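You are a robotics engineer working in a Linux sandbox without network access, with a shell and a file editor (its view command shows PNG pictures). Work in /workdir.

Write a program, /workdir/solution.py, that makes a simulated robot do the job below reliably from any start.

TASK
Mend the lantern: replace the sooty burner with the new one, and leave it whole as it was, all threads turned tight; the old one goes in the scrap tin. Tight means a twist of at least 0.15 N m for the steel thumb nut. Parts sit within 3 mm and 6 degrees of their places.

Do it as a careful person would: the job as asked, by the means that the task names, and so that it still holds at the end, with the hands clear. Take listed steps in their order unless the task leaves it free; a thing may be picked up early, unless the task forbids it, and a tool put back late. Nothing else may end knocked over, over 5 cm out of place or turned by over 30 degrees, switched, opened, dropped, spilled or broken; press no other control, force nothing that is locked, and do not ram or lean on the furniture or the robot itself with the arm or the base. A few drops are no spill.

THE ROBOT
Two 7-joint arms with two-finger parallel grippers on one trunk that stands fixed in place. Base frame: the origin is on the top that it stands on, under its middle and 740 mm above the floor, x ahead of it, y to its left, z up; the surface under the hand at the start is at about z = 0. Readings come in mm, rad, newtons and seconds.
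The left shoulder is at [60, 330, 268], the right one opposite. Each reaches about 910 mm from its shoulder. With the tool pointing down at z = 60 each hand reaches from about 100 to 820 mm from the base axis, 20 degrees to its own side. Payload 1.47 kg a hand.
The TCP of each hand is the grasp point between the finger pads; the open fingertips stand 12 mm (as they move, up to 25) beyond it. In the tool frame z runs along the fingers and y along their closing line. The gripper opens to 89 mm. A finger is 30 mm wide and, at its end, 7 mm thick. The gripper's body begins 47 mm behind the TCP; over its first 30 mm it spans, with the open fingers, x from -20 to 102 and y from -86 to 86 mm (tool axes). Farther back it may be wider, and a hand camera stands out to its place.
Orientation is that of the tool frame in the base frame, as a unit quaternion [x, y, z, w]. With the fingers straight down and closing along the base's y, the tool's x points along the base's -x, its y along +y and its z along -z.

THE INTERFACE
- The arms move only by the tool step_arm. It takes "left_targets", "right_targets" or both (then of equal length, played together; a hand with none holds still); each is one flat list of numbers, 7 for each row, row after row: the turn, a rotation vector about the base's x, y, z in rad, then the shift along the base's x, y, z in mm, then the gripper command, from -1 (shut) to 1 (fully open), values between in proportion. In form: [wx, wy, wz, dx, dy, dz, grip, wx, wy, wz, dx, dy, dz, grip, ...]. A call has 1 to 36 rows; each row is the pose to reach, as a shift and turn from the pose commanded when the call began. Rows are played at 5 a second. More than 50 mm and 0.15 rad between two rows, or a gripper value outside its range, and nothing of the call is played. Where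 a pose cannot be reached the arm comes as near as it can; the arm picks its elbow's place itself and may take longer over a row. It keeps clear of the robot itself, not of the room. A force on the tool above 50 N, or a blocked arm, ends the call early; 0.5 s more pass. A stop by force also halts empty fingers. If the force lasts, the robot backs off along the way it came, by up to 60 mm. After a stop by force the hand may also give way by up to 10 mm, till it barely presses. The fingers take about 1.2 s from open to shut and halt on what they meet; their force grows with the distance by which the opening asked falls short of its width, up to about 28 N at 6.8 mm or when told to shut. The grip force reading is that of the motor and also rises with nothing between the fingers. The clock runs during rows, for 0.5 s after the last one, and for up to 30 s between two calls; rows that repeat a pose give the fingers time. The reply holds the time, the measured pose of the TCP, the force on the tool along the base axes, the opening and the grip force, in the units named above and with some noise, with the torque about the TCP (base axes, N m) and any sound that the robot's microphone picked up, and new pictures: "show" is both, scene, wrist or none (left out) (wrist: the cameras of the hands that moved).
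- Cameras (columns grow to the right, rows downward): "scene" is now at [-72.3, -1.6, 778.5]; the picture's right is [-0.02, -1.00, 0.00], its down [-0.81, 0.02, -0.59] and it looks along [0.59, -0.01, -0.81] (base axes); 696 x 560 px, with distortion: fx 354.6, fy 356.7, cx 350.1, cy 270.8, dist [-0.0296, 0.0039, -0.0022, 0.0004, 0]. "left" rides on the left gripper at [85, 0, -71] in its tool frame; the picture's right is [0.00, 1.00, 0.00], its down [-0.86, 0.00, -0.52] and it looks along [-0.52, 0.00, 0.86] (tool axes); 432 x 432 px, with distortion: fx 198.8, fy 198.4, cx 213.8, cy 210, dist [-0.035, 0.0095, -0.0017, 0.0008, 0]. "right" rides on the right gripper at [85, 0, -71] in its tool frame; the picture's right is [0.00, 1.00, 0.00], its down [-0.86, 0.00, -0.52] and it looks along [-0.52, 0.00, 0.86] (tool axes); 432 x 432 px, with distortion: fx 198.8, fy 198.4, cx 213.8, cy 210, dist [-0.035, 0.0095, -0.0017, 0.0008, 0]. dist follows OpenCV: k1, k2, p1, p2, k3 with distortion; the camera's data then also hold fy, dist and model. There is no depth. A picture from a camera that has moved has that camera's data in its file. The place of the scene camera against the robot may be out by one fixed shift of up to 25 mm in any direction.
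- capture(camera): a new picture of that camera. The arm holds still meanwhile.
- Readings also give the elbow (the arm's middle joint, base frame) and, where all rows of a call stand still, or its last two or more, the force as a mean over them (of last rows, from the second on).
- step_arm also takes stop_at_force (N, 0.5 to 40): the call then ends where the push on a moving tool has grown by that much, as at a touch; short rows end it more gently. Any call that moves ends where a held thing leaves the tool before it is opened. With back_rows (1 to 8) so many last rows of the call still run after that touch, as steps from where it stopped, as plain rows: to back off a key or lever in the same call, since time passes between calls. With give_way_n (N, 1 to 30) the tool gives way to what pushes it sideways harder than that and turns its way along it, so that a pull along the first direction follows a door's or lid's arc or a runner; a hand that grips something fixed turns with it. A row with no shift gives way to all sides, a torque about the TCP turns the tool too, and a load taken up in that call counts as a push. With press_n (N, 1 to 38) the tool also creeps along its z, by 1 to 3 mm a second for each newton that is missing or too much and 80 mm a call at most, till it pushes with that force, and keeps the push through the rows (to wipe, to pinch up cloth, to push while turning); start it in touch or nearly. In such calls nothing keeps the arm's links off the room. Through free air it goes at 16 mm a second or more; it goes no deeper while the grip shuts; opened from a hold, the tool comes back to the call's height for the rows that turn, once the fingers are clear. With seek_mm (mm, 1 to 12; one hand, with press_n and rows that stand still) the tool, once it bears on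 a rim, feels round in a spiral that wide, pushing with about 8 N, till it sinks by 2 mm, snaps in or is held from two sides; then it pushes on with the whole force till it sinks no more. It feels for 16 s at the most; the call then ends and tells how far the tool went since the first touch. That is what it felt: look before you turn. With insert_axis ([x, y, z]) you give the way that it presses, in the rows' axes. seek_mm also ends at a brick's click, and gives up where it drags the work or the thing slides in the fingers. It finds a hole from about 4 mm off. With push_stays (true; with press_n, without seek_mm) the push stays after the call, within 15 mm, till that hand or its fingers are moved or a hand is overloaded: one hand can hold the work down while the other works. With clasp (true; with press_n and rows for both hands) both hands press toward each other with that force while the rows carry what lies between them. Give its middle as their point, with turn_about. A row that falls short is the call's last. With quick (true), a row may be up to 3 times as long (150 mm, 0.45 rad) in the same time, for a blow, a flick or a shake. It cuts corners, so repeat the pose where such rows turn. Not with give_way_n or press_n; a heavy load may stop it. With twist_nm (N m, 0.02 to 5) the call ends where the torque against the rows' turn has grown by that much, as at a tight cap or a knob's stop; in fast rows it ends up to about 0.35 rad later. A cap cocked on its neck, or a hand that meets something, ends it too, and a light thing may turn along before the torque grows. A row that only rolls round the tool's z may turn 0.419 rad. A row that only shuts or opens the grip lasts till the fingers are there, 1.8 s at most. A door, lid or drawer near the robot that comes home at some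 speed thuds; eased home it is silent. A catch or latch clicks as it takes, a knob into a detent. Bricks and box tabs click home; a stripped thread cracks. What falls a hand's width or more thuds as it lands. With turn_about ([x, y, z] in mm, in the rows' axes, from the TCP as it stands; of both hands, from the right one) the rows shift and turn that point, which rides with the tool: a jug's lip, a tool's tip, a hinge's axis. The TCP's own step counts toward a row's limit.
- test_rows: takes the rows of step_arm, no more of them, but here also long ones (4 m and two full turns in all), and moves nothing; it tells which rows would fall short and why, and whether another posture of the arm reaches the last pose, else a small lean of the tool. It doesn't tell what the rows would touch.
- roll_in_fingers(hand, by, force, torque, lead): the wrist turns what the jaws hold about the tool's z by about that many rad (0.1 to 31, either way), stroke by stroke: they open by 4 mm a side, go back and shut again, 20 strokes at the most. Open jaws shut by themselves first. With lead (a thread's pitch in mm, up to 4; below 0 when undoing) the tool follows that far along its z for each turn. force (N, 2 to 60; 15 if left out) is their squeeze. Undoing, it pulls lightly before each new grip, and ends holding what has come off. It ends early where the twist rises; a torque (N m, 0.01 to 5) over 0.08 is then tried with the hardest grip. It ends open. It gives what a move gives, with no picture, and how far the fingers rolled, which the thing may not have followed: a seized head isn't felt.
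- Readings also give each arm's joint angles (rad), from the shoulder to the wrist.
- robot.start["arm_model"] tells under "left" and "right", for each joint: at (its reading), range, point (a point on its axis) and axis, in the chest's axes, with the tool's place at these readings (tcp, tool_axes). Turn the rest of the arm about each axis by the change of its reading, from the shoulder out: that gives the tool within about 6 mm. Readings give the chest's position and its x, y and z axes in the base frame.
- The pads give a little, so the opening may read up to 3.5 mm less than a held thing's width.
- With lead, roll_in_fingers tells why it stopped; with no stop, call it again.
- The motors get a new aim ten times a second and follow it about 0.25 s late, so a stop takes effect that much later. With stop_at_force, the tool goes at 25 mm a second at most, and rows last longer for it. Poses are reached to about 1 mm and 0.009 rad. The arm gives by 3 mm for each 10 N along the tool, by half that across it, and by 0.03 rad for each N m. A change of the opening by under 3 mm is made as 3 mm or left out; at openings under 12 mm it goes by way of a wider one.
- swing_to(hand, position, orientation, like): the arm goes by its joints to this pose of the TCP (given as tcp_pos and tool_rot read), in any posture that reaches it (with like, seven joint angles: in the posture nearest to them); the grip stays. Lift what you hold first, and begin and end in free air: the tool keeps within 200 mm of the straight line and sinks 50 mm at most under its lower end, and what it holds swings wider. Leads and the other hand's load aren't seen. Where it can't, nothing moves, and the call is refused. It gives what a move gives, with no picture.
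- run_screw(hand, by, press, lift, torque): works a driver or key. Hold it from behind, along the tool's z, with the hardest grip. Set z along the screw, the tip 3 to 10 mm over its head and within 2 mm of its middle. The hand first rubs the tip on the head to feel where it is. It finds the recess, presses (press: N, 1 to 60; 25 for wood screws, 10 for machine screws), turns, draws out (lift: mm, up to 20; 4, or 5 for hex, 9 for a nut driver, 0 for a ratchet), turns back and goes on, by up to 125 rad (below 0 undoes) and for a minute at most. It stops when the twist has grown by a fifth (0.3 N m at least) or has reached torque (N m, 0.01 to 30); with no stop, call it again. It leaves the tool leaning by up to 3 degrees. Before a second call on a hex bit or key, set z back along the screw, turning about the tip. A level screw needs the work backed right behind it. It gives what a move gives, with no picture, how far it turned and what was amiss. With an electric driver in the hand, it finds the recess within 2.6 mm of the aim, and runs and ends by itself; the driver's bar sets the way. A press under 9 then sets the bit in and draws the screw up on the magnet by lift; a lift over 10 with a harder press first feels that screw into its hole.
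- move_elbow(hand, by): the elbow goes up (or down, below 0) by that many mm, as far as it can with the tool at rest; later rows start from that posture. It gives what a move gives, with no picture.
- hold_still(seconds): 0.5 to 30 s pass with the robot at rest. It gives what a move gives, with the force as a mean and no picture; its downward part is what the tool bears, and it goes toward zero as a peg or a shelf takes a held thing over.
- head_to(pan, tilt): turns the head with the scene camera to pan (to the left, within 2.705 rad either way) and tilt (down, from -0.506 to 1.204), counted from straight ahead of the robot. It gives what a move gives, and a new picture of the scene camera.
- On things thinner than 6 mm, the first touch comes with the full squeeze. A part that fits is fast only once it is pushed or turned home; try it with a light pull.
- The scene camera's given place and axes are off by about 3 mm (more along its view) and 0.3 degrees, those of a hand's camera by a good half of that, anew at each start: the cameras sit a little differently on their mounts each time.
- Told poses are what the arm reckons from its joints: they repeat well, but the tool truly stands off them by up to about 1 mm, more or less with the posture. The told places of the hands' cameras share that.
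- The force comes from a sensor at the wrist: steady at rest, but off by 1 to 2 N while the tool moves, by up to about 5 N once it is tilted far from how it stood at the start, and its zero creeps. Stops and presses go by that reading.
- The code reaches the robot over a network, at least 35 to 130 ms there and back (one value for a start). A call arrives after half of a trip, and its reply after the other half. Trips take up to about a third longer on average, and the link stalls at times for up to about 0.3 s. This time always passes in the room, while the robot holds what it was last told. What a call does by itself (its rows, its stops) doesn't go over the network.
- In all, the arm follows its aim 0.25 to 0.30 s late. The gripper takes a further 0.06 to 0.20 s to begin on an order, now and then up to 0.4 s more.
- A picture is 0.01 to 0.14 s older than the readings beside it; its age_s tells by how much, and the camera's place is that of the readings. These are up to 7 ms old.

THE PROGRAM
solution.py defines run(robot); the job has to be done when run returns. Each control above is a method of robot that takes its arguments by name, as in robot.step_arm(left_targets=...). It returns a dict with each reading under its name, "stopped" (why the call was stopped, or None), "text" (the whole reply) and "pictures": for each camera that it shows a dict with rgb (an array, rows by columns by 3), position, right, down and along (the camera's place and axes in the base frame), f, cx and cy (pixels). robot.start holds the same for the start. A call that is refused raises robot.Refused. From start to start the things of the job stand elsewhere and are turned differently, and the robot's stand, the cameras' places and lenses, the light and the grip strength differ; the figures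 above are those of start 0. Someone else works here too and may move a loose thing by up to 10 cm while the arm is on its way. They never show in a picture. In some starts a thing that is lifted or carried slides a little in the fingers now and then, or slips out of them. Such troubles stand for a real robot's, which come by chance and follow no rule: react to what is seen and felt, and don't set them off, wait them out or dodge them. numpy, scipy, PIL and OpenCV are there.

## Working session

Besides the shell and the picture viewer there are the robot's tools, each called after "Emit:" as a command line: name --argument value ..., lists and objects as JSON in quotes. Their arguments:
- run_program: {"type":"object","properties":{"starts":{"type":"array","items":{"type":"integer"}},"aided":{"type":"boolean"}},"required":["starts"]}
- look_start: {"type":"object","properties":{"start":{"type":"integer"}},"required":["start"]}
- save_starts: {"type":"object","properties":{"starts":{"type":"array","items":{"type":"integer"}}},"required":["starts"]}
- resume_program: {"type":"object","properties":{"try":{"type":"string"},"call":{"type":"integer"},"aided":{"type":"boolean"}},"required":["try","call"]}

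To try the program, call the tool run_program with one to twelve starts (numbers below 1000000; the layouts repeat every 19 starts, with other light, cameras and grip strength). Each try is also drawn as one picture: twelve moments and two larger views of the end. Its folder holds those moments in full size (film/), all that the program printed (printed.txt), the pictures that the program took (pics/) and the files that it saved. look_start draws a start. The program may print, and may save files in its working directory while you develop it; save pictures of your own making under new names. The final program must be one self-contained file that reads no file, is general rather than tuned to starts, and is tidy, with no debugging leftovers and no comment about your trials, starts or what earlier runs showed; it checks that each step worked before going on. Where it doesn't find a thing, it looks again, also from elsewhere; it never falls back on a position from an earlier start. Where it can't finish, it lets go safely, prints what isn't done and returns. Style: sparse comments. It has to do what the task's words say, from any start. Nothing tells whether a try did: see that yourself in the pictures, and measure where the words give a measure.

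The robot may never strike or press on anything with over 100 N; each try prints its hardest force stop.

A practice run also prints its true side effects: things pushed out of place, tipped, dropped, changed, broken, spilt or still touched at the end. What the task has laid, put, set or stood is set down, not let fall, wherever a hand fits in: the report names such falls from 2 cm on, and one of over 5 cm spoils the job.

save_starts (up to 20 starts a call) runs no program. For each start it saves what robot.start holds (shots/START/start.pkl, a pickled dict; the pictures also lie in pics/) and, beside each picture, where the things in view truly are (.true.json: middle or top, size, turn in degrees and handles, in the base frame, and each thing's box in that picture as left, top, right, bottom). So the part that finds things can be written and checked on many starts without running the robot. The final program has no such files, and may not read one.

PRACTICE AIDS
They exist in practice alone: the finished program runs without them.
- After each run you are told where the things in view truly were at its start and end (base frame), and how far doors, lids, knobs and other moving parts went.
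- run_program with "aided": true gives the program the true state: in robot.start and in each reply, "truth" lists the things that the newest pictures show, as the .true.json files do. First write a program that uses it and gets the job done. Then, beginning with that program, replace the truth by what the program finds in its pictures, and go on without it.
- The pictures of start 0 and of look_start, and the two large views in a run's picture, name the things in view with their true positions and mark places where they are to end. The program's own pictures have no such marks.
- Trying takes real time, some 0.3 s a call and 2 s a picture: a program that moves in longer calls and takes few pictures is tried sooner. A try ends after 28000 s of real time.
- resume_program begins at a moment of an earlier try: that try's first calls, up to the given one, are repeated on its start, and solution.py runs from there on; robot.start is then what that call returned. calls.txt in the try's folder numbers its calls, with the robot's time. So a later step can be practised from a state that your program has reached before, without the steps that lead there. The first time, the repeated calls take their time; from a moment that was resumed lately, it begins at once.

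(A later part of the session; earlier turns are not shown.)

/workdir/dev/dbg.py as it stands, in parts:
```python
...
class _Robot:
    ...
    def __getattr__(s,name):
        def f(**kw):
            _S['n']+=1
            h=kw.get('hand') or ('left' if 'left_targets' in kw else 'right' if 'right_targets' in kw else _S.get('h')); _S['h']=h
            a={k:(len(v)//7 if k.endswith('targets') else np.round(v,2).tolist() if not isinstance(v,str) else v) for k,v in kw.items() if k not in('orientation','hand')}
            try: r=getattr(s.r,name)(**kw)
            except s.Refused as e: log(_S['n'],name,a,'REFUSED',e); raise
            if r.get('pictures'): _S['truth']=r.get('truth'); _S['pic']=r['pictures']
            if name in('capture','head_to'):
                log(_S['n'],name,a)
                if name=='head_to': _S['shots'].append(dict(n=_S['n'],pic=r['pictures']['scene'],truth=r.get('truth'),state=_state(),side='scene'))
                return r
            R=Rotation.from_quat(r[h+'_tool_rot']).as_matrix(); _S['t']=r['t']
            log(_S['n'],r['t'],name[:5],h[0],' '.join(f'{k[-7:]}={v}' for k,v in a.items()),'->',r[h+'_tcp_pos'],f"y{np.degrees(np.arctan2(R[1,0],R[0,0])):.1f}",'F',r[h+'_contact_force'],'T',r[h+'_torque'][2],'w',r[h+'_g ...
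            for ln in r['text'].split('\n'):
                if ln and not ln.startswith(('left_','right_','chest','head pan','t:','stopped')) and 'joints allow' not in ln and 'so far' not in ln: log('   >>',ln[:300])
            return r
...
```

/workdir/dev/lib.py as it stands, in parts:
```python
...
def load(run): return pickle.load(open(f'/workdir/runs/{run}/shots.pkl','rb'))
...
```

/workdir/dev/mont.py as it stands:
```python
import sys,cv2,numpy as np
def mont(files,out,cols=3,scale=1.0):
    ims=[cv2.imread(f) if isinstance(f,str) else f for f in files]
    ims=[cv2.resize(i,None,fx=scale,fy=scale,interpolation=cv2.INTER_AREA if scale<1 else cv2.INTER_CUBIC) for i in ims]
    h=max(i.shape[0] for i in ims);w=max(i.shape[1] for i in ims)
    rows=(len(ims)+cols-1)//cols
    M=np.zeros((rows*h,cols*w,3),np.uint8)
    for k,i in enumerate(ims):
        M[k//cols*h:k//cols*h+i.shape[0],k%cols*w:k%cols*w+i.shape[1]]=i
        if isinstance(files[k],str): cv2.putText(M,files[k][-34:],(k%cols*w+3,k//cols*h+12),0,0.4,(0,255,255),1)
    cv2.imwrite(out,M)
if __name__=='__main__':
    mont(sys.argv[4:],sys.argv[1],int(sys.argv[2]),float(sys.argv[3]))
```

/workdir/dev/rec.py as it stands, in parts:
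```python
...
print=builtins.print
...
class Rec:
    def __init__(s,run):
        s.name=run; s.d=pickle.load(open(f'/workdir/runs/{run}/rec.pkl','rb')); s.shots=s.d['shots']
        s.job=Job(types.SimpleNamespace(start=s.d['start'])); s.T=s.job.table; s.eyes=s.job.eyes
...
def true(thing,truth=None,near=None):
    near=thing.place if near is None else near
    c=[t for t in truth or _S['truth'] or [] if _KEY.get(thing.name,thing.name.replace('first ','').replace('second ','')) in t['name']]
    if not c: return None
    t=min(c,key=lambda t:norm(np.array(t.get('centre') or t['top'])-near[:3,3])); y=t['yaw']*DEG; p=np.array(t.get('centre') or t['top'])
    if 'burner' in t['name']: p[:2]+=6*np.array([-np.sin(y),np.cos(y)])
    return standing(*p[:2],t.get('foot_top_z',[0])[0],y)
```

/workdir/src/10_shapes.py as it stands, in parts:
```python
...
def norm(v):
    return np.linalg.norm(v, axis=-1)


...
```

```bash
cd /workdir && grep -l "left the tool" runs/*/log.txt runs/*/printed.txt 2>/dev/null; for f in $(grep -l "left the tool" runs/*/log.txt); do echo == $f; grep -B5 -A2 "left the tool" $f | cut -c1-230; done | head -90
```

```text
runs/014_start35/log.txt
runs/014_start55/log.txt
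runs/027_start203/log.txt
runs/027_start204/log.txt
runs/028_start192/log.txt
runs/028_start195/log.txt
runs/028_start206/log.txt
runs/028_start209/log.txt
runs/028_start206/printed.txt
== runs/014_start35/log.txt
lift 68.8 w 27.6 tcp [391.3, 48.6, 149.9] rel (array([ -1.,  -1., -48.]), -163.0, 0) 
carry 70.7 w 27.6 tcp [379.5, 130.9, 150.0] rel (array([  0.,  -2., -48.]), -163.0, 0) 
carry 73.2 w 27.6 tcp [379.8, -58.6, 169.7] rel (array([ -0.,  -1., -48.]), -163.0, 0) 
carry 75.7 w 27.6 tcp [379.1, 130.2, 190.0] rel (array([ -0.,  -2., -48.]), -163.0, 0) 
carry 77.8 w 27.6 tcp [379.2, 1.2, 210.1] rel (array([ -0.,  -1., -48.]), -163.0, 0) 
lower 79.0 w 0.0 tcp [391.3, 49.1, 149.9] rel (array([ 106.,   66., -150.]), -56.0, 140) stopped in row 2 (left hand): the held thing left the tool; the commanded pose is now the measured one
   >> heard: thud
lower 81.0 w 0.0 tcp [391.6, 46.3, 60.2] rel (array([ 80.,  59., -59.]), -37.0, 141) 
== runs/014_start55/log.txt
at [493.16795022  93.6839612    0.        ]
over 35.6 w 49.6 tcp [493.5, 94.9, 259.9] rel (array([  -0.,   -1., -260.]), -136.0, 0) 
near 37.4 w 49.6 tcp [492.6, 94.9, 109.5] rel (array([   1.,   -1., -110.]), -136.0, 0) 
near 38.6 w 49.6 tcp [492.8, 94.2, 89.8] rel (array([  0.,  -1., -90.]), -136.0, 0) 
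down 40.3 w 49.6 tcp [493.2, 94.4, 47.8] rel (array([ -0.,  -1., -48.]), -136.0, 0) 
lift 43.4 w 0.0 tcp [493.3, 94.7, 116.9] rel (array([ -11.,   -5., -117.]), -151.0, 5) stopped in row 5 (left hand): the held thing left the tool; the commanded pose is now the measured one
lost 44.6 w 51.2 tcp [493.0, 94.7, 166.8] rel (array([ -11.,   -7., -167.]), -147.0, 0) 
at [482.26783421  87.96797659   0.        ]
== runs/027_start203/log.txt
456 802.5 step_ l targets=1 -> [556.3, 124.4, 77.6] y-43.4 F [-0.2, 0.2, 0.2] T -0.01 w 31.6  
457 805.0 step_ l targets=10 t_force=4 -> [556.7, 123.9, 30.4] y-43.4 F [0.2, 0.2, 0.2] T -0.01 w 31.6  
458 806.2 step_ l targets=1 -> [555.9, 124.4, 30.1] y-43.4 F [0.1, 0.1, -0.1] T 0.0 w 22.0  
459 807.9 step_ l targets=5 t_force=4 -> [555.9, 124.2, 39.5] y-43.4 F [0.0, 0.2, -0.5] T 0.0 w 22.0  
460 809.1 step_ l targets=3 -> [556.1, 124.6, 64.0] y-43.4 F [0.0, 0.1, -0.3] T -0.01 w 22.0  
461 810.3 step_ l targets=4 -> [555.9, 124.4, 97.8] y-43.4 F [0.2, 0.2, 0.0] T -0.01 w 0.0  stopped in row 4 (left hand): the held thing left the tool; the commanded pose is now the 
PRINT While trying to fit the second thumb nut: the second thumb nut slipped out of the fingers
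462 812.5 swing l like=[0.38, 0.1, 0.0, 1.75, 0.0, 1.3, -0.14] osition=[530.42, 139.52, 290.0] -> [530.3, 139.4, 289.0] y-30.1 F [0.1, 0.2, 0.1] T -0.01 w 0.0 [0.426, 0.101, -0.04, 1.744, 0.0, 1.3, -0.141] 
== runs/027_start204/log.txt
194 378.1 step_ l targets=1 -> [485.2, 160.2, 98.4] y59.7 F [-0.2, 0.2, 0.0] T 0.0 w 22.1  
195 capture {'camera': 'left'}
  GRIP second thumb nut (485.8 160.7 68.2 y-165.0 t0.1) q0.99[0.3, -0.3, 0.0] q0.99[-0.0, -0.3, 0.4] err(0.8 -0.3 0.2 y0) truetilt 0
196 379.0 step_ l targets=1 -> [484.8, 160.1, 98.0] y59.3 F [-0.1, 0.4, -0.2] T 0.0 w 22.1  
197 380.2 step_ l targets=3 -> [485.2, 159.4, 64.8] y59.2 F [-0.3, 0.2, -0.3] T 0.0 w 21.6  
198 380.8 step_ l targets=6 t_force=4 -> [484.9, 159.4, 60.2] y59.3 F [-0.1, 0.2, 0.1] T 0.01 w 0.0  stopped in row 2 (left hand): the held thing left the tool; the commanded pose is now the 
PRINT While trying to take off the second thumb nut: the second thumb nut slipped out of the fingers
199 382.2 step_ l targets=1 -> [484.9, 159.4, 60.1] y59.3 F [-0.1, 0.3, 0.2] T 0.0 w 32.0  
--
  CONFIRM lantern  (599.1 -10.2 0.0 y-164.6 t0.0) q0.84[0.1, -0.1, 0.0] err(0.1 0.8 0.0 y0) truetilt 0
  CONFIRM sooty burner seated (599.6 -9.9 36.0 y-164.2 t0.0) q0.84[-0.6, -0.2, 0.0] err(1.1 -0.1 0.0 y1) truetilt 0
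255 455.9 step_ l targets=1 -> [599.5, -10.6, 244.8] y-19.3 F [0.1, 0.4, 0.1] T 0.0 w 38.4  
256 462.9 step_ l targets=32 t_force=4 -> [599.4, -10.0, 85.1] y-19.3 F [0.0, 0.4, 0.2] T 0.01 w 38.4  
257 464.1 step_ l targets=1 -> [599.4, -10.2, 85.4] y-19.3 F [-0.1, 0.1, 0.4] T 0.01 w 27.6  
258 466.2 step_ l targets=7 t_force=4 -> [599.4, -10.0, 98.8] y-19.3 F [-0.1, 0.2, 0.1] T 0.01 w 2.3  stopped in row 7 (left hand): the held thing left the tool; the commanded pose is now the 
PRINT While trying to put the sooty burner in the scrap tin: the sooty burner slipped out of the fingers
259 467.6 step_ l targets=1 -> [599.3, -10.0, 98.7] y-19.3 F [-0.1, 0.4, 0.2] T 0.0 w 38.0  
== runs/028_start192/log.txt
157 286.3 step_ l targets=6 -> [588.9, 16.5, 193.5] y-175.6 F [-0.9, 0.4, 1.8] T -0.01 w 22.4  
158 287.7 step_ l targets=4 wist_nm=0.1 -> [588.7, 16.8, 193.7] y-85.4 F [0.2, -0.1, 2.0] T 0.01 w 22.4  
159 289.8 step_ l targets=7 t_force=2 -> [588.8, 16.5, 200.5] y-85.5 F [0.0, 0.0, -0.5] T 0.0 w 22.4  
160 291.4 step_ l targets=5 t_force=4 -> [588.8, 16.6, 209.7] y-85.5 F [-0.2, -0.1, -0.1] T 0.01 w 22.4  
161 292.4 step_ l targets=2 -> [588.7, 16.6, 209.2] y-85.5 F [-0.2, -0.2, -0.1] T 0.0 w 22.4  
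162 293.8 step_ l targets=5 -> [588.7, 16.8, 255.7] y-85.5 F [-0.5, 0.0, -0.3] T 0.01 w 0.0  stopped in row 5 (left hand): the held thing left the tool; the commanded pose is now the 
   >> heard: thud
PRINT ERR first thumb nut Trouble('the first thumb nut slipped out of the fingers')
== runs/028_start195/log.txt
314 557.9 step_ r targets=3 -> [235.3, 122.4, 268.4] y76.8 F [-0.1, 0.0, -0.9] T -0.01 w 4.0  
315 561.2 swing r like=[0.72, 0.29, 0.0, 1.56, 0.0, 1.29, -0.77] osition=[479.16, 41.35, 268.03] -> [478.8, 41.9, 268.0] y85.5 F [0.0, 0.1, -0.8] T 0.0 w 4.0 [0.721, 0.29, 0.005, 1.555, 0.0, 1.299, -0.766] 
316 562.5 swing r like=[0.57, 0.47, 0.0, 1.66, 0.0, 1.01, -0.77] osition=[555.0, -15.0, 140.0] -> [554.4, -14.6, 139.4] y76.5 F [-0.1, -0.1, -0.8] T 0.0 w 4.0 [0.606, 0.473, -0.045, 1.665, 0.026, 1.005, -0.784] 
317 563.3 step_ r targets=1 -> [554.3, -14.5, 139.8] y76.6 F [0.0, 0.0, -0.7] T 0.0 w 4.0  
318 565.1 step_ r targets=2 -> [555.5, -14.8, 113.6] y76.6 F [-0.1, 0.0, 0.0] T -0.01 w 4.3  
319 565.8 step_ r targets=2 -> [554.8, -12.9, 113.4] y76.5 F [-0.6, 0.5, 0.0] T 0.0 w 0.0  stopped in row 1 (right hand): the held thing left the tool; the commanded pose is now the
PRINT ERR hood Trouble('the hood slipped out of the fingers')
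Traceback (most recent call last):
== runs/028_start206/log.txt
           ~~~~~~~~~^^^^^^^^^^^^^^^^^^^^^^^^^^^^^^^^^^^^^^^^^^^^^^^^^^^^^^^^^^^^^^^^^^^^^^^^^^^^^^^^^^
  File "solution.py", line 808, in play
    raise Trouble(f"the {self.side} arm fell short")
<run_path>.Trouble: the left arm fell short

317 567.6 swing l like=[0.48, 0.52, 0.0, 1.29, 0.0, 1.34, 0.7] osition=[608.01, 43.8, 245.0] -> [609.6, 42.0, 221.4] y17.7 F [-1.3, 2.2, 3.3] T 0.01 w 21.2 [0.501, 0.522, -0.024, 1.353, 0.01, 1.255, 0.785] stopped (left hand): the
PRINT ERR sooty burner Trouble('stopped (left hand): the held thing left the tool; the commanded pose is now the measured one')
Traceback (most recent call last):
  File "solution.py", line 1806, in probe
--
  File "solution.py", line 1275, in <genexpr>
    if not all(arm.swing(joints) for joints in np.linspace(arm.joints, via, count + 1)[1:]):
               ~~~~~~~~~^^^^^^^^
  File "solution.py", line 837, in swing
    raise Trouble(stopped)
<run_path>.Trouble: stopped (left hand): the held thing left the tool; the commanded pose is now the measured one

318 570.0 swing l like=[0.56, 0.4, -0.02, 1.53, 0.01, 1.21, 0.78] osition=[564.35, 30.31, 221.12] -> [564.1, 30.0, 220.2] y14.8 F [-0.1, 0.5, 0.2] T 0.0 w 18.8 [0.539, 0.4, -0.003, 1.538, -0.002, 1.201, 0.796] 
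== runs/028_start209/log.txt
144 255.8 step_ l targets=6 -> [601.5, 49.8, 193.1] y-16.8 F [-0.5, 0.3, 0.4] T -0.01 w 22.3  
145 257.2 step_ l targets=4 wist_nm=0.1 -> [601.6, 50.5, 193.8] y73.3 F [-1.4, -1.0, 0.5] T -0.01 w 22.3  
146 259.2 step_ l targets=7 t_force=2 -> [601.7, 50.1, 200.7] y73.2 F [-0.2, 0.0, -0.1] T 0.0 w 22.3  
147 260.8 step_ l targets=5 t_force=4 -> [601.9, 50.0, 209.8] y73.2 F [-0.1, 0.0, -0.5] T -0.01 w 22.3  
148 261.8 step_ l targets=2 -> [601.6, 50.1, 209.9] y73.2 F [0.2, -0.1, -0.5] T -0.01 w 22.3  
149 263.0 step_ l targets=5 -> [602.0, 50.7, 255.1] y73.1 F [-0.2, 0.6, 1.2] T 0.01 w 0.0  stopped in row 4 (left hand): the held thing left the tool; the commanded pose is now the 
PRINT ERR first thumb nut Trouble('the first thumb nut slipped out of the fingers')
```

```bash
cd /workdir && grep -h FELL runs/028*/printed.txt | cut -c1-200
```

```text
[165] FELL first thumb nut lantern (603.9 51.6 183.2 y-151.6 t3.6) ([612.0, 57.0, 167.0], 90, [151.0, 183.0], 'dist', 10, 'tolan', 38)
[264] FELL second thumb nut lantern (691.3 94.4 188.3 y-150.8 t6.6) None
[295] FELL hood table (447.3 174.1 123.3 y-151.9 t15.5) ([472.0, 202.0, 26.0], 100, [-30.0, 83.0], 'dist', 37, 'tolan', 217)
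[336] FELL globe table (549.0 -83.2 79.1 y-150.7 t15.4) ([673.0, -91.0, 36.0], 104, [-26.0, 98.0], 'dist', 124, 'tolan', 167)
[385] FELL new burner table (496.1 -43.7 56.3 y112.0 t16.5) None
[252] FELL second thumb nut lantern (656.7 92.9 213.3 y-130.1 t2.1) None
[286] FELL new burner table (439.3 -51.7 65.0 y-130.9 t11.7) None
[188] FELL first thumb nut table (392.1 48.3 111.8 y-106.4 t26.4) ([393.0, 5.0, 8.0], 180, [0.0, 15.0], 'dist', 43, 'tolan', 198)
[294] FELL second thumb nut table (321.8 257.9 56.6 y-105.0 t30.3) ([327.0, 254.0, 8.0], 0, [0.0, 15.0], 'dist', 7, 'tolan', 161)
[353] FELL globe table (355.8 144.6 80.6 y-109.0 t35.0) ([364.0, 128.0, 50.0], 0, [0.0, 100.0], 'dist', 18, 'tolan', 129)
[390] FELL sooty burner lantern (231.2 121.5 156.9 y-102.7 t6.2) ([318.0, 162.0, 16.0], 139, [-30.0, 62.0], 'dist', 96, 'tolan', 91)
[434] FELL new burner lantern (230.9 123.6 98.6 y-103.5 t3.6) ([230.0, 123.0, 57.0], 0, [36.0, 78.0], 'dist', 1, 'tolan', 6)
[184] FELL first thumb nut table (453.5 -150.2 153.0 y-69.3 t14.6) ([465.0, -303.0, 11.0], 90, [-5.0, 27.0], 'dist', 153, 'tolan', 283)
[283] FELL second thumb nut lantern (640.2 -28.9 206.4 y-157.7 t4.4) ([951.0, 202.0, 11.0], 90, [-5.0, 27.0], 'dist', 387, 'tolan', 441)
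[308] FELL hood lantern (586.8 -50.9 184.7 y-158.1 t1.4) ([591.0, -51.0, 178.0], 0, [144.0, 212.0], 'dist', 4, 'tolan', 1)
[367] FELL globe lantern (544.6 34.3 96.2 y-157.7 t5.0) ([494.0, 125.0, 35.0], 103, [-22.0, 91.0], 'dist', 104, 'tolan', 201)
[407] FELL sooty burner table (556.8 -203.6 48.0 y-159.3 t23.0) ([596.0, -146.0, 16.0], 139, [-30.0, 62.0], 'dist', 70, 'tolan', 94)
[446] FELL new burner table (679.8 157.8 129.7 y82.3 t26.1) ([649.0, 62.0, 16.0], 139, [-30.0, 62.0], 'dist', 101, 'tolan', 128)
[161] FELL first thumb nut lantern (303.3 61.2 194.1 y-169.4 t4.5) ([266.0, 23.0, 11.0], 90, [-5.0, 27.0], 'dist', 53, 'tolan', 103)
[262] FELL second thumb nut lantern (407.3 84.5 218.9 y-167.3 t5.3) ([550.0, 297.0, 8.0], 180, [0.0, 15.0], 'dist', 256, 'tolan', 298)
[302] FELL hood lantern (354.4 71.2 165.0 y-167.3 t0.0) ([354.0, 70.0, 178.0], 0, [144.0, 212.0], 'dist', 1, 'tolan', 2)
[365] FELL globe table (527.9 -78.0 56.8 y-164.2 t27.8) ([516.0, -71.0, 50.0], 0, [0.0, 100.0], 'dist', 14, 'tolan', 214)
[407] FELL sooty burner table (338.8 257.5 134.7 y-167.5 t10.1) ([268.0, 182.0, 16.0], 139, [-30.0, 62.0], 'dist', 104, 'tolan', 141)
[449] FELL new burner table (350.4 67.3 234.3 y-167.5 t9.6) ([356.0, 76.0, 57.0], 0, [36.0, 78.0], 'dist', 10, 'tolan', 5)
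[162] FELL first thumb nut lantern (549.3 -25.0 220.3 y-165.4 t3.1) ([573.0, -114.0, 11.0], 90, [-5.0, 27.0], 'dist', 92, 'tolan', 107)
[258] FELL second thumb nut lantern (646.0 1.9 214.8 y-165.0 t7.9) ([571.0, 330.0, 11.0], 90, [-5.0, 27.0], 'dist', 337, 'tolan', 342)
[295] FELL hood lantern (605.9 -5.9 188.1 y-164.9 t7.1) ([585.0, 121.0, 34.0], 0, [0.0, 68.0], 'dist', 129, 'tolan', 133)
[335] FELL globe table (442.5 211.3 85.9 y-164.5 t9.4) ([359.0, 245.0, 36.0], 99, [-24.0, 97.0], 'dist', 90, 'tolan', 352)
[376] FELL sooty burner table (238.6 66.1 136.7 y-164.7 t15.0) ([240.0, -94.0, 16.0], 149, [-21.0, 52.0], 'dist', 160, 'tolan', 369)
[415] FELL new burner table (605.5 -20.1 248.3 y-164.4 t10.3) ([771.0, 187.0, 21.0], 0, [0.0, 42.0], 'dist', 265, 'tolan', 262)
[173] FELL first thumb nut table (485.0 -134.0 59.6 y61.2 t30.5) ([500.0, -172.0, 8.0], 180, [0.0, 15.0], 'dist', 41, 'tolan', 223)
[277] FELL second thumb nut table (251.8 -158.8 110.7 y154.2 t25.9) ([306.0, -83.0, 10.0], 168, [-1.0, 20.0], 'dist', 93, 'tolan', 79)
[318] FELL hood table (182.7 -189.4 133.4 y66.0 t33.3) ([203.0, -184.0, 34.0], 0, [0.0, 68.0], 'dist', 21, 'tolan', 220)
[366] FELL globe table (370.6 -211.2 81.0 y61.4 t31.5) ([374.0, -193.0, 50.0], 0, [0.0, 100.0], 'dist', 19, 'tolan', 182)
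[405] FELL sooty burner table (528.0 -19.6 59.9 y62.1 t35.8) ([494.0, -20.0, 21.0], 0, [0.0, 42.0], 'dist', 34, 'tolan', 151)
[445] FELL new burner table (331.1 12.4 252.9 y59.8 t32.9) ([358.0, 7.0, 62.0], 64, [19.0, 106.0], 'dist', 27, 'tolan', 26)
[163] FELL first thumb nut lantern (544.8 97.4 185.3 y173.8 t6.4) ([515.0, 313.0, 11.0], 90, [-5.0, 27.0], 'dist', 218, 'tolan', 239)
[261] FELL second thumb nut lantern (644.6 81.1 201.9 y174.5 t4.6) ([647.0, 83.0, 169.0], 0, [162.0, 177.0], 'dist', 3, 'tolan', 53)
[347] FELL new burner table (619.6 53.4 221.1 y-131.9 t18.8) ([609.0, 56.0, 161.0], 0, [140.0, 182.0], 'dist', 11, 'tolan', 12)
[169] FELL first thumb nut table (343.6 -132.4 67.7 y179.7 t24.5) ([310.0, -148.0, 11.0], 90, [-5.0, 27.0], 'dist', 37, 'tolan', 206)
[277] FELL second thumb nut table (514.7 -256.2 156.3 y-177.4 t14.0) None
[310] FELL hood table (344.5 -245.6 157.7 y-175.0 t32.3) None
[343] FELL globe table (376.7 222.7 45.3 y-177.7 t14.6) None
[377] FELL sooty burner table (640.6 24.8 138.2 y-179.2 t19.1) None
[408] FELL new burner table (514.4 -78.7 270.8 y-177.9 t11.9) None
[186] FELL first thumb nut lantern (300.5 76.3 225.2 y-55.6 t7.7) None
[285] FELL second thumb nut table (395.1 -60.3 105.3 y-58.8 t35.2) None
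[314] FELL hood lantern (275.9 120.6 175.8 y-54.9 t0.7) None
[364] FELL new burner table (279.7 139.7 261.5 y-52.0 t26.8) None
[235] FELL second thumb nut lantern (693.2 101.5 188.1 y-150.5 t3.3) ([602.0, 50.0, 169.0], 0, [162.0, 177.0], 'dist', 105, 'tolan', 50)
[286] FELL new burner table (511.9 192.6 87.1 y107.7 t33.3) ([562.0, 104.0, 16.0], 139, [-30.0, 62.0], 'dist', 102, 'tolan', 89)
[186] FELL first thumb nut table (479.2 147.9 100.8 y-135.0 t30.2) ([467.0, 77.0, 11.0], 90, [-5.0, 27.0], 'dist', 72, 'tolan', 158)
[286] FELL second thumb nut lantern (656.8 95.5 203.1 y-130.1 t2.5) ([657.0, 93.0, 169.0], 0, [162.0, 177.0], 'dist', 2, 'tolan', 52)
[372] FELL new burner table (549.3 -57.2 81.1 y-133.3 t10.6) ([581.0, 13.0, 16.0], 139, [-30.0, 62.0], 'dist', 77, 'tolan', 141)
```

```bash
cd /workdir/dev && cat > u1.py <<'E'
from rec import *
for run in sorted(glob.glob('/workdir/runs/02[5-8]*')):
    if not os.path.exists(run+'/rec.pkl'): continue
    d=pickle.load(open(run+'/rec.pkl','rb')); out=[]; last=None
    for s in d['shots']:
        if s['side']=='scene' or not s['truth']: continue
        st=pickle.loads(s['state']); a=st['arms'][s['side']]
        if not a['load']: last=None; continue
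        tcp=np.array(a['reply'][s['side']+'_tcp_pos'])
        c=[t for t in s['truth'] if a['load'].replace('first ','').replace('second ','') in t['name']]
        if not c: continue
        t=min(c,key=lambda t:norm(np.array(t['centre'])-tcp))
        nom={'hood':72,'globe':106}.get(a['load'],49 if 'burner' in a['load'] else 30)
        sl=tcp[2]-t['foot_top_z'][0]-nom
        key=(a['load'],round(sl/2))
        if last is None or abs(sl-last)>1.5: out.append(f"{a['load'][:3]}:{sl:.0f}"+(f"/t{t['tilt']}" if t['tilt']>1 else ''))
        last=sl
    print(run[-12:],' '.join(out))
E
python u1.py; grep -h "rel" /workdir/runs/014*/log.txt | awk '{print}' | cut -c1-110 | awk 'NR%1==0' | grep -v "\-48.\]" | grep -E "^(lift|carry|lower)" | head -40
```

```text
s/025_start0 fir:0 sec:0 hoo:5 glo:0 soo:-0 new:-0 glo:1 hoo:1 fir:0
/025_start11 fir:-1 sec:-1 hoo:-1 glo:-0 soo:-1 new:-2 glo:0 hoo:-1 hoo:-0 fir:-0 fir:-1 fir:-1 sec:-1
/025_start17 fir:-1 sec:0 hoo:-0 glo:2 soo:-0 new:-1 glo:-1 hoo:-1 fir:-0 sec:-1
s/025_start3 fir:-1 sec:-0 hoo:0 glo:1 soo:-0 new:-0 glo:0 hoo:0 fir:-0
s/026_start0 
027_start191 fir:0 sec:0 hoo:-0 glo:-0 soo:1 new:1 glo:-0 glo:1 hoo:-0 fir:0 sec:0
027_start192 fir:0 sec:-1 hoo:-0 glo:1 soo:0 new:0 glo:0 hoo:2 fir:-1 sec:-0
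027_start194 fir:-1 sec:-1 hoo:0 glo:0 soo:0 new:-0 glo:0 hoo:1 fir:0 sec:1
027_start195 fir:0 sec:4 hoo:-1 glo:2 soo:-0 new:0 glo:-0 hoo:0 fir:1 sec:0
027_start196 fir:-0 sec:0 hoo:-0 glo:-1 soo:-0 new:0 glo:-0 hoo:-0 fir:1 sec:0
027_start197 fir:0 sec:0 hoo:1 glo:1 soo:1 new:1 glo:0 hoo:-0 fir:0 sec:0
027_start198 fir:0 sec:-0 hoo:-0 glo:1 soo:-0 soo:-0
027_start199 fir:0 sec:-0 hoo:-0 glo:0 soo:0 new:1 glo:-0 hoo:-0 fir:0 sec:0
027_start200 fir:0 sec:-0 hoo:5 glo:0 soo:2 new:0 glo:-0 hoo:0 fir:0 sec:0
027_start202 fir:-0 sec:-0 hoo:-0 glo:0 soo:0 new:1 glo:-0 hoo:-0 fir:0 sec:0
027_start203 fir:1 sec:-0 hoo:0 glo:0 soo:-0 new:-0 glo:0 hoo:0 fir:0 sec:-0/t180 sec:-0/t180 sec:0/t180
027_start204 fir:0 sec:0 hoo:0 glo:0
028_start190 
028_start192 
028_start195 
028_start197 hoo:-0
028_start200 hoo:-0
028_start204 
028_start205 
028_start206 
028_start207 
028_start208 
028_start209 
028_start211 sec:-0
lift 13.7 w 27.6 tcp [394.1, 53.0, 150.4] rel (array([  1.,  -0., -47.]), 64.0, 0) 
carry 22.4 w 27.6 tcp [380.8, 1.1, 210.3] rel (array([  1.,  -0., -47.]), 64.0, 0) 
lower 54.4 w 27.6 tcp [395.1, 51.7, 149.3] rel (array([  1.,  -0., -47.]), 64.0, 0) 
lower 55.6 w 27.6 tcp [395.6, 51.1, 60.4] rel (array([  0.,  -0., -50.]), 61.0, 0) 
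carry 81.7 w 27.6 tcp [379.9, 0.9, 210.6] rel (array([  1.,   0., -49.]), 61.0, 0) 
lower 50.9 w 27.6 tcp [391.7, 48.0, 60.3] rel (array([ -1.,  -1., -49.]), -163.0, 0) 
lower 79.0 w 0.0 tcp [391.3, 49.1, 149.9] rel (array([ 106.,   66., -150.]), -56.0, 140) stopped in row 2 (lef
lower 81.0 w 0.0 tcp [391.6, 46.3, 60.2] rel (array([ 80.,  59., -59.]), -37.0, 141) 
carry 19.5 w 28.0 tcp [379.5, 1.0, 210.7] rel (array([ -0.,   1., -49.]), -136.0, 0) 
lower 22.9 w 28.0 tcp [493.2, 93.2, 61.1] rel (array([ -0.,   0., -49.]), -136.0, 0) 
lift 42.7 w 28.0 tcp [493.2, 94.7, 150.1] rel (array([ -0.,  -1., -47.]), -136.0, 0) 
carry 80.5 w 27.6 tcp [380.7, 1.2, 209.7] rel (array([  0.,  -1., -49.]), -136.0, 0) 
carry 14.8 w 27.6 tcp [380.4, -59.9, 170.0] rel (array([ -1.,  -0., -49.]), 64.0, 0) 
carry 18.0 w 27.6 tcp [379.8, 0.3, 210.7] rel (array([ -0.,  -1., -49.]), 64.0, 0) 
lower 19.0 w 27.6 tcp [396.3, 53.4, 150.6] rel (array([ -1.,  -1., -49.]), 64.0, 0) 
lower 20.1 w 27.6 tcp [396.1, 52.8, 60.7] rel (array([ -0.,  -0., -49.]), 64.0, 0) 
carry 45.5 w 27.6 tcp [380.2, 1.3, 210.2] rel (array([  0.,  -1., -49.]), 64.0, 0) 
lower 76.2 w 27.6 tcp [396.3, 51.1, 59.9] rel (array([  0.,  -1., -47.]), 64.0, 0) 
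carry 15.3 w 27.7 tcp [380.1, -61.0, 169.7] rel (array([ -1.,   1., -49.]), -163.0, 0) 
lower 20.4 w 27.7 tcp [390.8, 47.9, 59.6] rel (array([ -2.,   1., -49.]), -163.0, 0) 
carry 41.7 w 27.7 tcp [379.0, -59.6, 170.0] rel (array([ -1.,  -1., -49.]), -164.0, 0) 
lower 45.7 w 27.7 tcp [389.6, 49.6, 149.9] rel (array([ -1.,  -1., -49.]), -164.0, 0) 
lift 43.4 w 0.0 tcp [493.3, 94.7, 116.9] rel (array([ -11.,   -5., -117.]), -151.0, 5) stopped in row 5 (left 
carry 56.2 w 27.6 tcp [380.3, 129.5, 149.3] rel (array([ -0.,   0., -47.]), -147.0, 0) 
lower 65.2 w 27.6 tcp [482.3, 87.2, 149.9] rel (array([ -0.,  -0., -47.]), -147.0, 0) 
carry 16.2 w 27.5 tcp [379.4, -60.1, 169.7] rel (array([  0.,  -0., -49.]), 64.0, 0) 
carry 20.1 w 27.5 tcp [380.2, 0.7, 209.7] rel (array([ -1.,  -0., -49.]), 64.0, 0) 
lower 21.2 w 27.5 tcp [395.2, 54.0, 150.6] rel (array([  0.,  -0., -49.]), 64.0, 0) 
lower 23.1 w 27.5 tcp [395.7, 51.8, 60.8] rel (array([ -0.,  -0., -49.]), 64.0, 0) 
lift 13.7 w 27.6 tcp [390.5, 48.6, 149.8] rel (array([  0.,   1., -50.]), -164.0, 1) 
carry 14.8 w 27.6 tcp [379.4, 130.9, 149.9] rel (array([  0.,  -1., -50.]), -164.0, 1) 
carry 16.7 w 27.6 tcp [379.9, -60.1, 170.0] rel (array([ -0.,   0., -50.]), -164.0, 1) 
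carry 18.5 w 27.6 tcp [380.2, 130.8, 189.8] rel (array([ -1.,  -1., -50.]), -164.0, 1) 
carry 20.6 w 27.6 tcp [379.5, 0.3, 209.6] rel (array([  0.,  -0., -50.]), -164.0, 1) 
lower 22.5 w 27.6 tcp [390.2, 48.2, 149.6] rel (array([ -1.,   0., -50.]), -164.0, 1) 
lower 23.6 w 27.6 tcp [390.7, 47.7, 60.0] rel (array([ -0.,   1., -50.]), -164.0, 1) 
carry 69.7 w 27.6 tcp [380.2, 129.9, 149.4] rel (array([  0.,  -1., -47.]), -164.0, 0) 
carry 72.2 w 27.6 tcp [380.2, -59.5, 169.2] rel (array([  0.,  -0., -47.]), -164.0, 0) 
carry 75.1 w 27.6 tcp [379.6, -0.4, 209.4] rel (array([  0.,  -0., -47.]), -164.0, 0) 
```

```bash
cd /workdir/dev && (python s5.py n > /tmp/s5n.txt 2>&1 & python s5.py b > /tmp/s5b.txt 2>&1; wait); cat /tmp/s5n.txt /tmp/s5b.txt
```

```text
190 first th t 90 [612.  57. 167.] patch [356, 320, 346, 282] 
195 first th t 180 [393.   5.   8.] patch [6, 181, 236, 224] 3 t1:0.88 t90:0.45 t180:0.83 low -1.6 1.0
195 second t t 0 [327. 254.   8.] patch [262, 4, 367, 104] 2 t1:0.94 t86:0.42 t175:0.71 low 0.4 0.7
197 first th t 90 [ 465. -303.   11.] patch [9, 7, 255, 196] 3 t1:0.31 t90:0.57 t171:0.36 low -1.1 0.8
197 second t t 90 [951. 202.  11.] patch [6, 716, 713, 456] 
200 first th t 90 [266.  23.  11.] patch [3, 411, 342, 314] 3 t1:0.37 t93:0.51 t174:0.29 low -3.8 0.9
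200 second t t 180 [550. 297.   8.] patch [3, 207, 341, 155] 3 t3:0.74 t90:0.43 t177:0.66 low -0.7 0.9
204 first th t 90 [ 573. -114.   11.] patch [7, 228, 74, 92] 1 t0:0.28 t92:0.70 t176:0.34 low -5.4 0.4
204 second t t 90 [571. 330.  11.] patch [12, 450, 489, 734] 3 t4:0.33 t92:0.66 t175:0.37 low 0.9 0.9
205 first th t 180 [ 500. -172.    8.] patch [2, 424, 185, 198] 3 t3:0.89 t90:0.51 t179:0.82 low -3.3 0.9
205 second t t 168 [306. -83.  10.] patch [2, 213, 215, 353] 2 t8:0.92 t87:0.53 t174:0.91 low -2.1 0.7
206 first th t 90 [515. 313.  11.] patch [5, 421, 430, 360] 3 t1:0.30 t86:0.59 t174:0.33 low -2.8 1.0
206 second t t 0 [647.  83. 169.] patch [269, 199, 221, 302] 
207 first th t 90 [ 310. -148.   11.] patch [5, 366, 407, 412] 3 t4:0.38 t91:0.65 t175:0.37 low 0.7 1.0
209 second t t 0 [602.  50. 169.] patch [116, 308, 312, 377] 
211 first th t 90 [467.  77.  11.] patch [7, 268, 315, 305] 3 t4:0.36 t92:0.59 t175:0.35 low -3.6 1.0
211 second t t 0 [657.  93. 169.] patch [198, 203, 277, 407] 
190 hood t 100 [472. 202.  26.] patch [13] 3 t7:0.22 t101:0.80 low 1.0 5.6
190 globe t 104 [673. -91.  36.] patch [13, 301, 32, 194] 3 t2:0.24 t104:0.44 low -3.1 1.1
195 globe t 0 [364. 128.  50.] patch [3, 400, 143, 453] 3 t2:0.52 t99:0.31 low -2.2 1.0
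195 sooty bu t 139 [318. 162.  16.] patch [4, 282, 295] 3 t11:0.52 t143:0.33 low 2.4 3.9
195 new burn t 0 [230. 123.  57.] patch [447, 450] 
197 hood t 0 [591. -51. 178.] patch [75, 71] 
197 globe t 103 [494. 125.  35.] patch [12, 221, 357, 284] 3 t2:0.22 t103:0.25 low -1.9 0.9
197 sooty bu t 139 [ 596. -146.   16.] patch [12, 326, 310, 309] 2 t6:0.56 t142:0.38 low 3.5 2.6
197 new burn t 139 [649.  62.  16.] patch [4] 3 t1:0.32 t139:0.80 low -1.7 4.4
200 hood t 0 [354.  70. 178.] patch [73, 77, 243] 
200 globe t 0 [516. -71.  50.] patch [6, 122, 164, 204] 3 t0:0.55 t98:0.22 low 3.0 0.8
200 sooty bu t 139 [268. 182.  16.] patch [3] 3 t11:0.42 t143:0.26 low 2.7 3.2
200 new burn t 0 [356.  76.  57.] patch [338, 323, 389, 352] 
204 hood t 0 [585. 121.  34.] patch [1, 384] 3 t0:0.85 t102:0.18 low -0.2 5.9
204 globe t 99 [359. 245.  36.] patch [6, 112, 334, 112] 3 t3:0.26 t100:0.44 low -2.1 0.9
204 sooty bu t 149 [240. -94.  16.] patch [1, 305, 362, 345] 3 t18:0.84 t148:0.48 low -0.7 3.3
204 new burn t 0 [771. 187.  21.] patch [3, 664, 698] 2 t1:0.90 t148:0.56 low -0.8 2.9
205 hood t 0 [ 203. -184.   34.] patch [3] 3 t0:0.82 t99:0.26 low 0.0 5.8
205 globe t 0 [ 374. -193.   50.] patch [7, 437, 164, 443] 3 t2:0.51 t99:0.25 low -2.3 0.9
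205 sooty bu t 0 [494. -20.  21.] patch [5, 300] 3 t1:0.87 t155:0.62 low -2.4 3.8
205 new burn t 64 [358.   7.  62.] patch [] 
206 new burn t 0 [609.  56. 161.] patch [447] 
209 new burn t 139 [562. 104.  16.] patch [2] 2 t2:0.43 t138:0.72 low -1.2 3.5
211 new burn t 139 [581.  13.  16.] patch [2, 463, 437] 3 t1:0.49 t145:0.50 low -1.2 4.7
```

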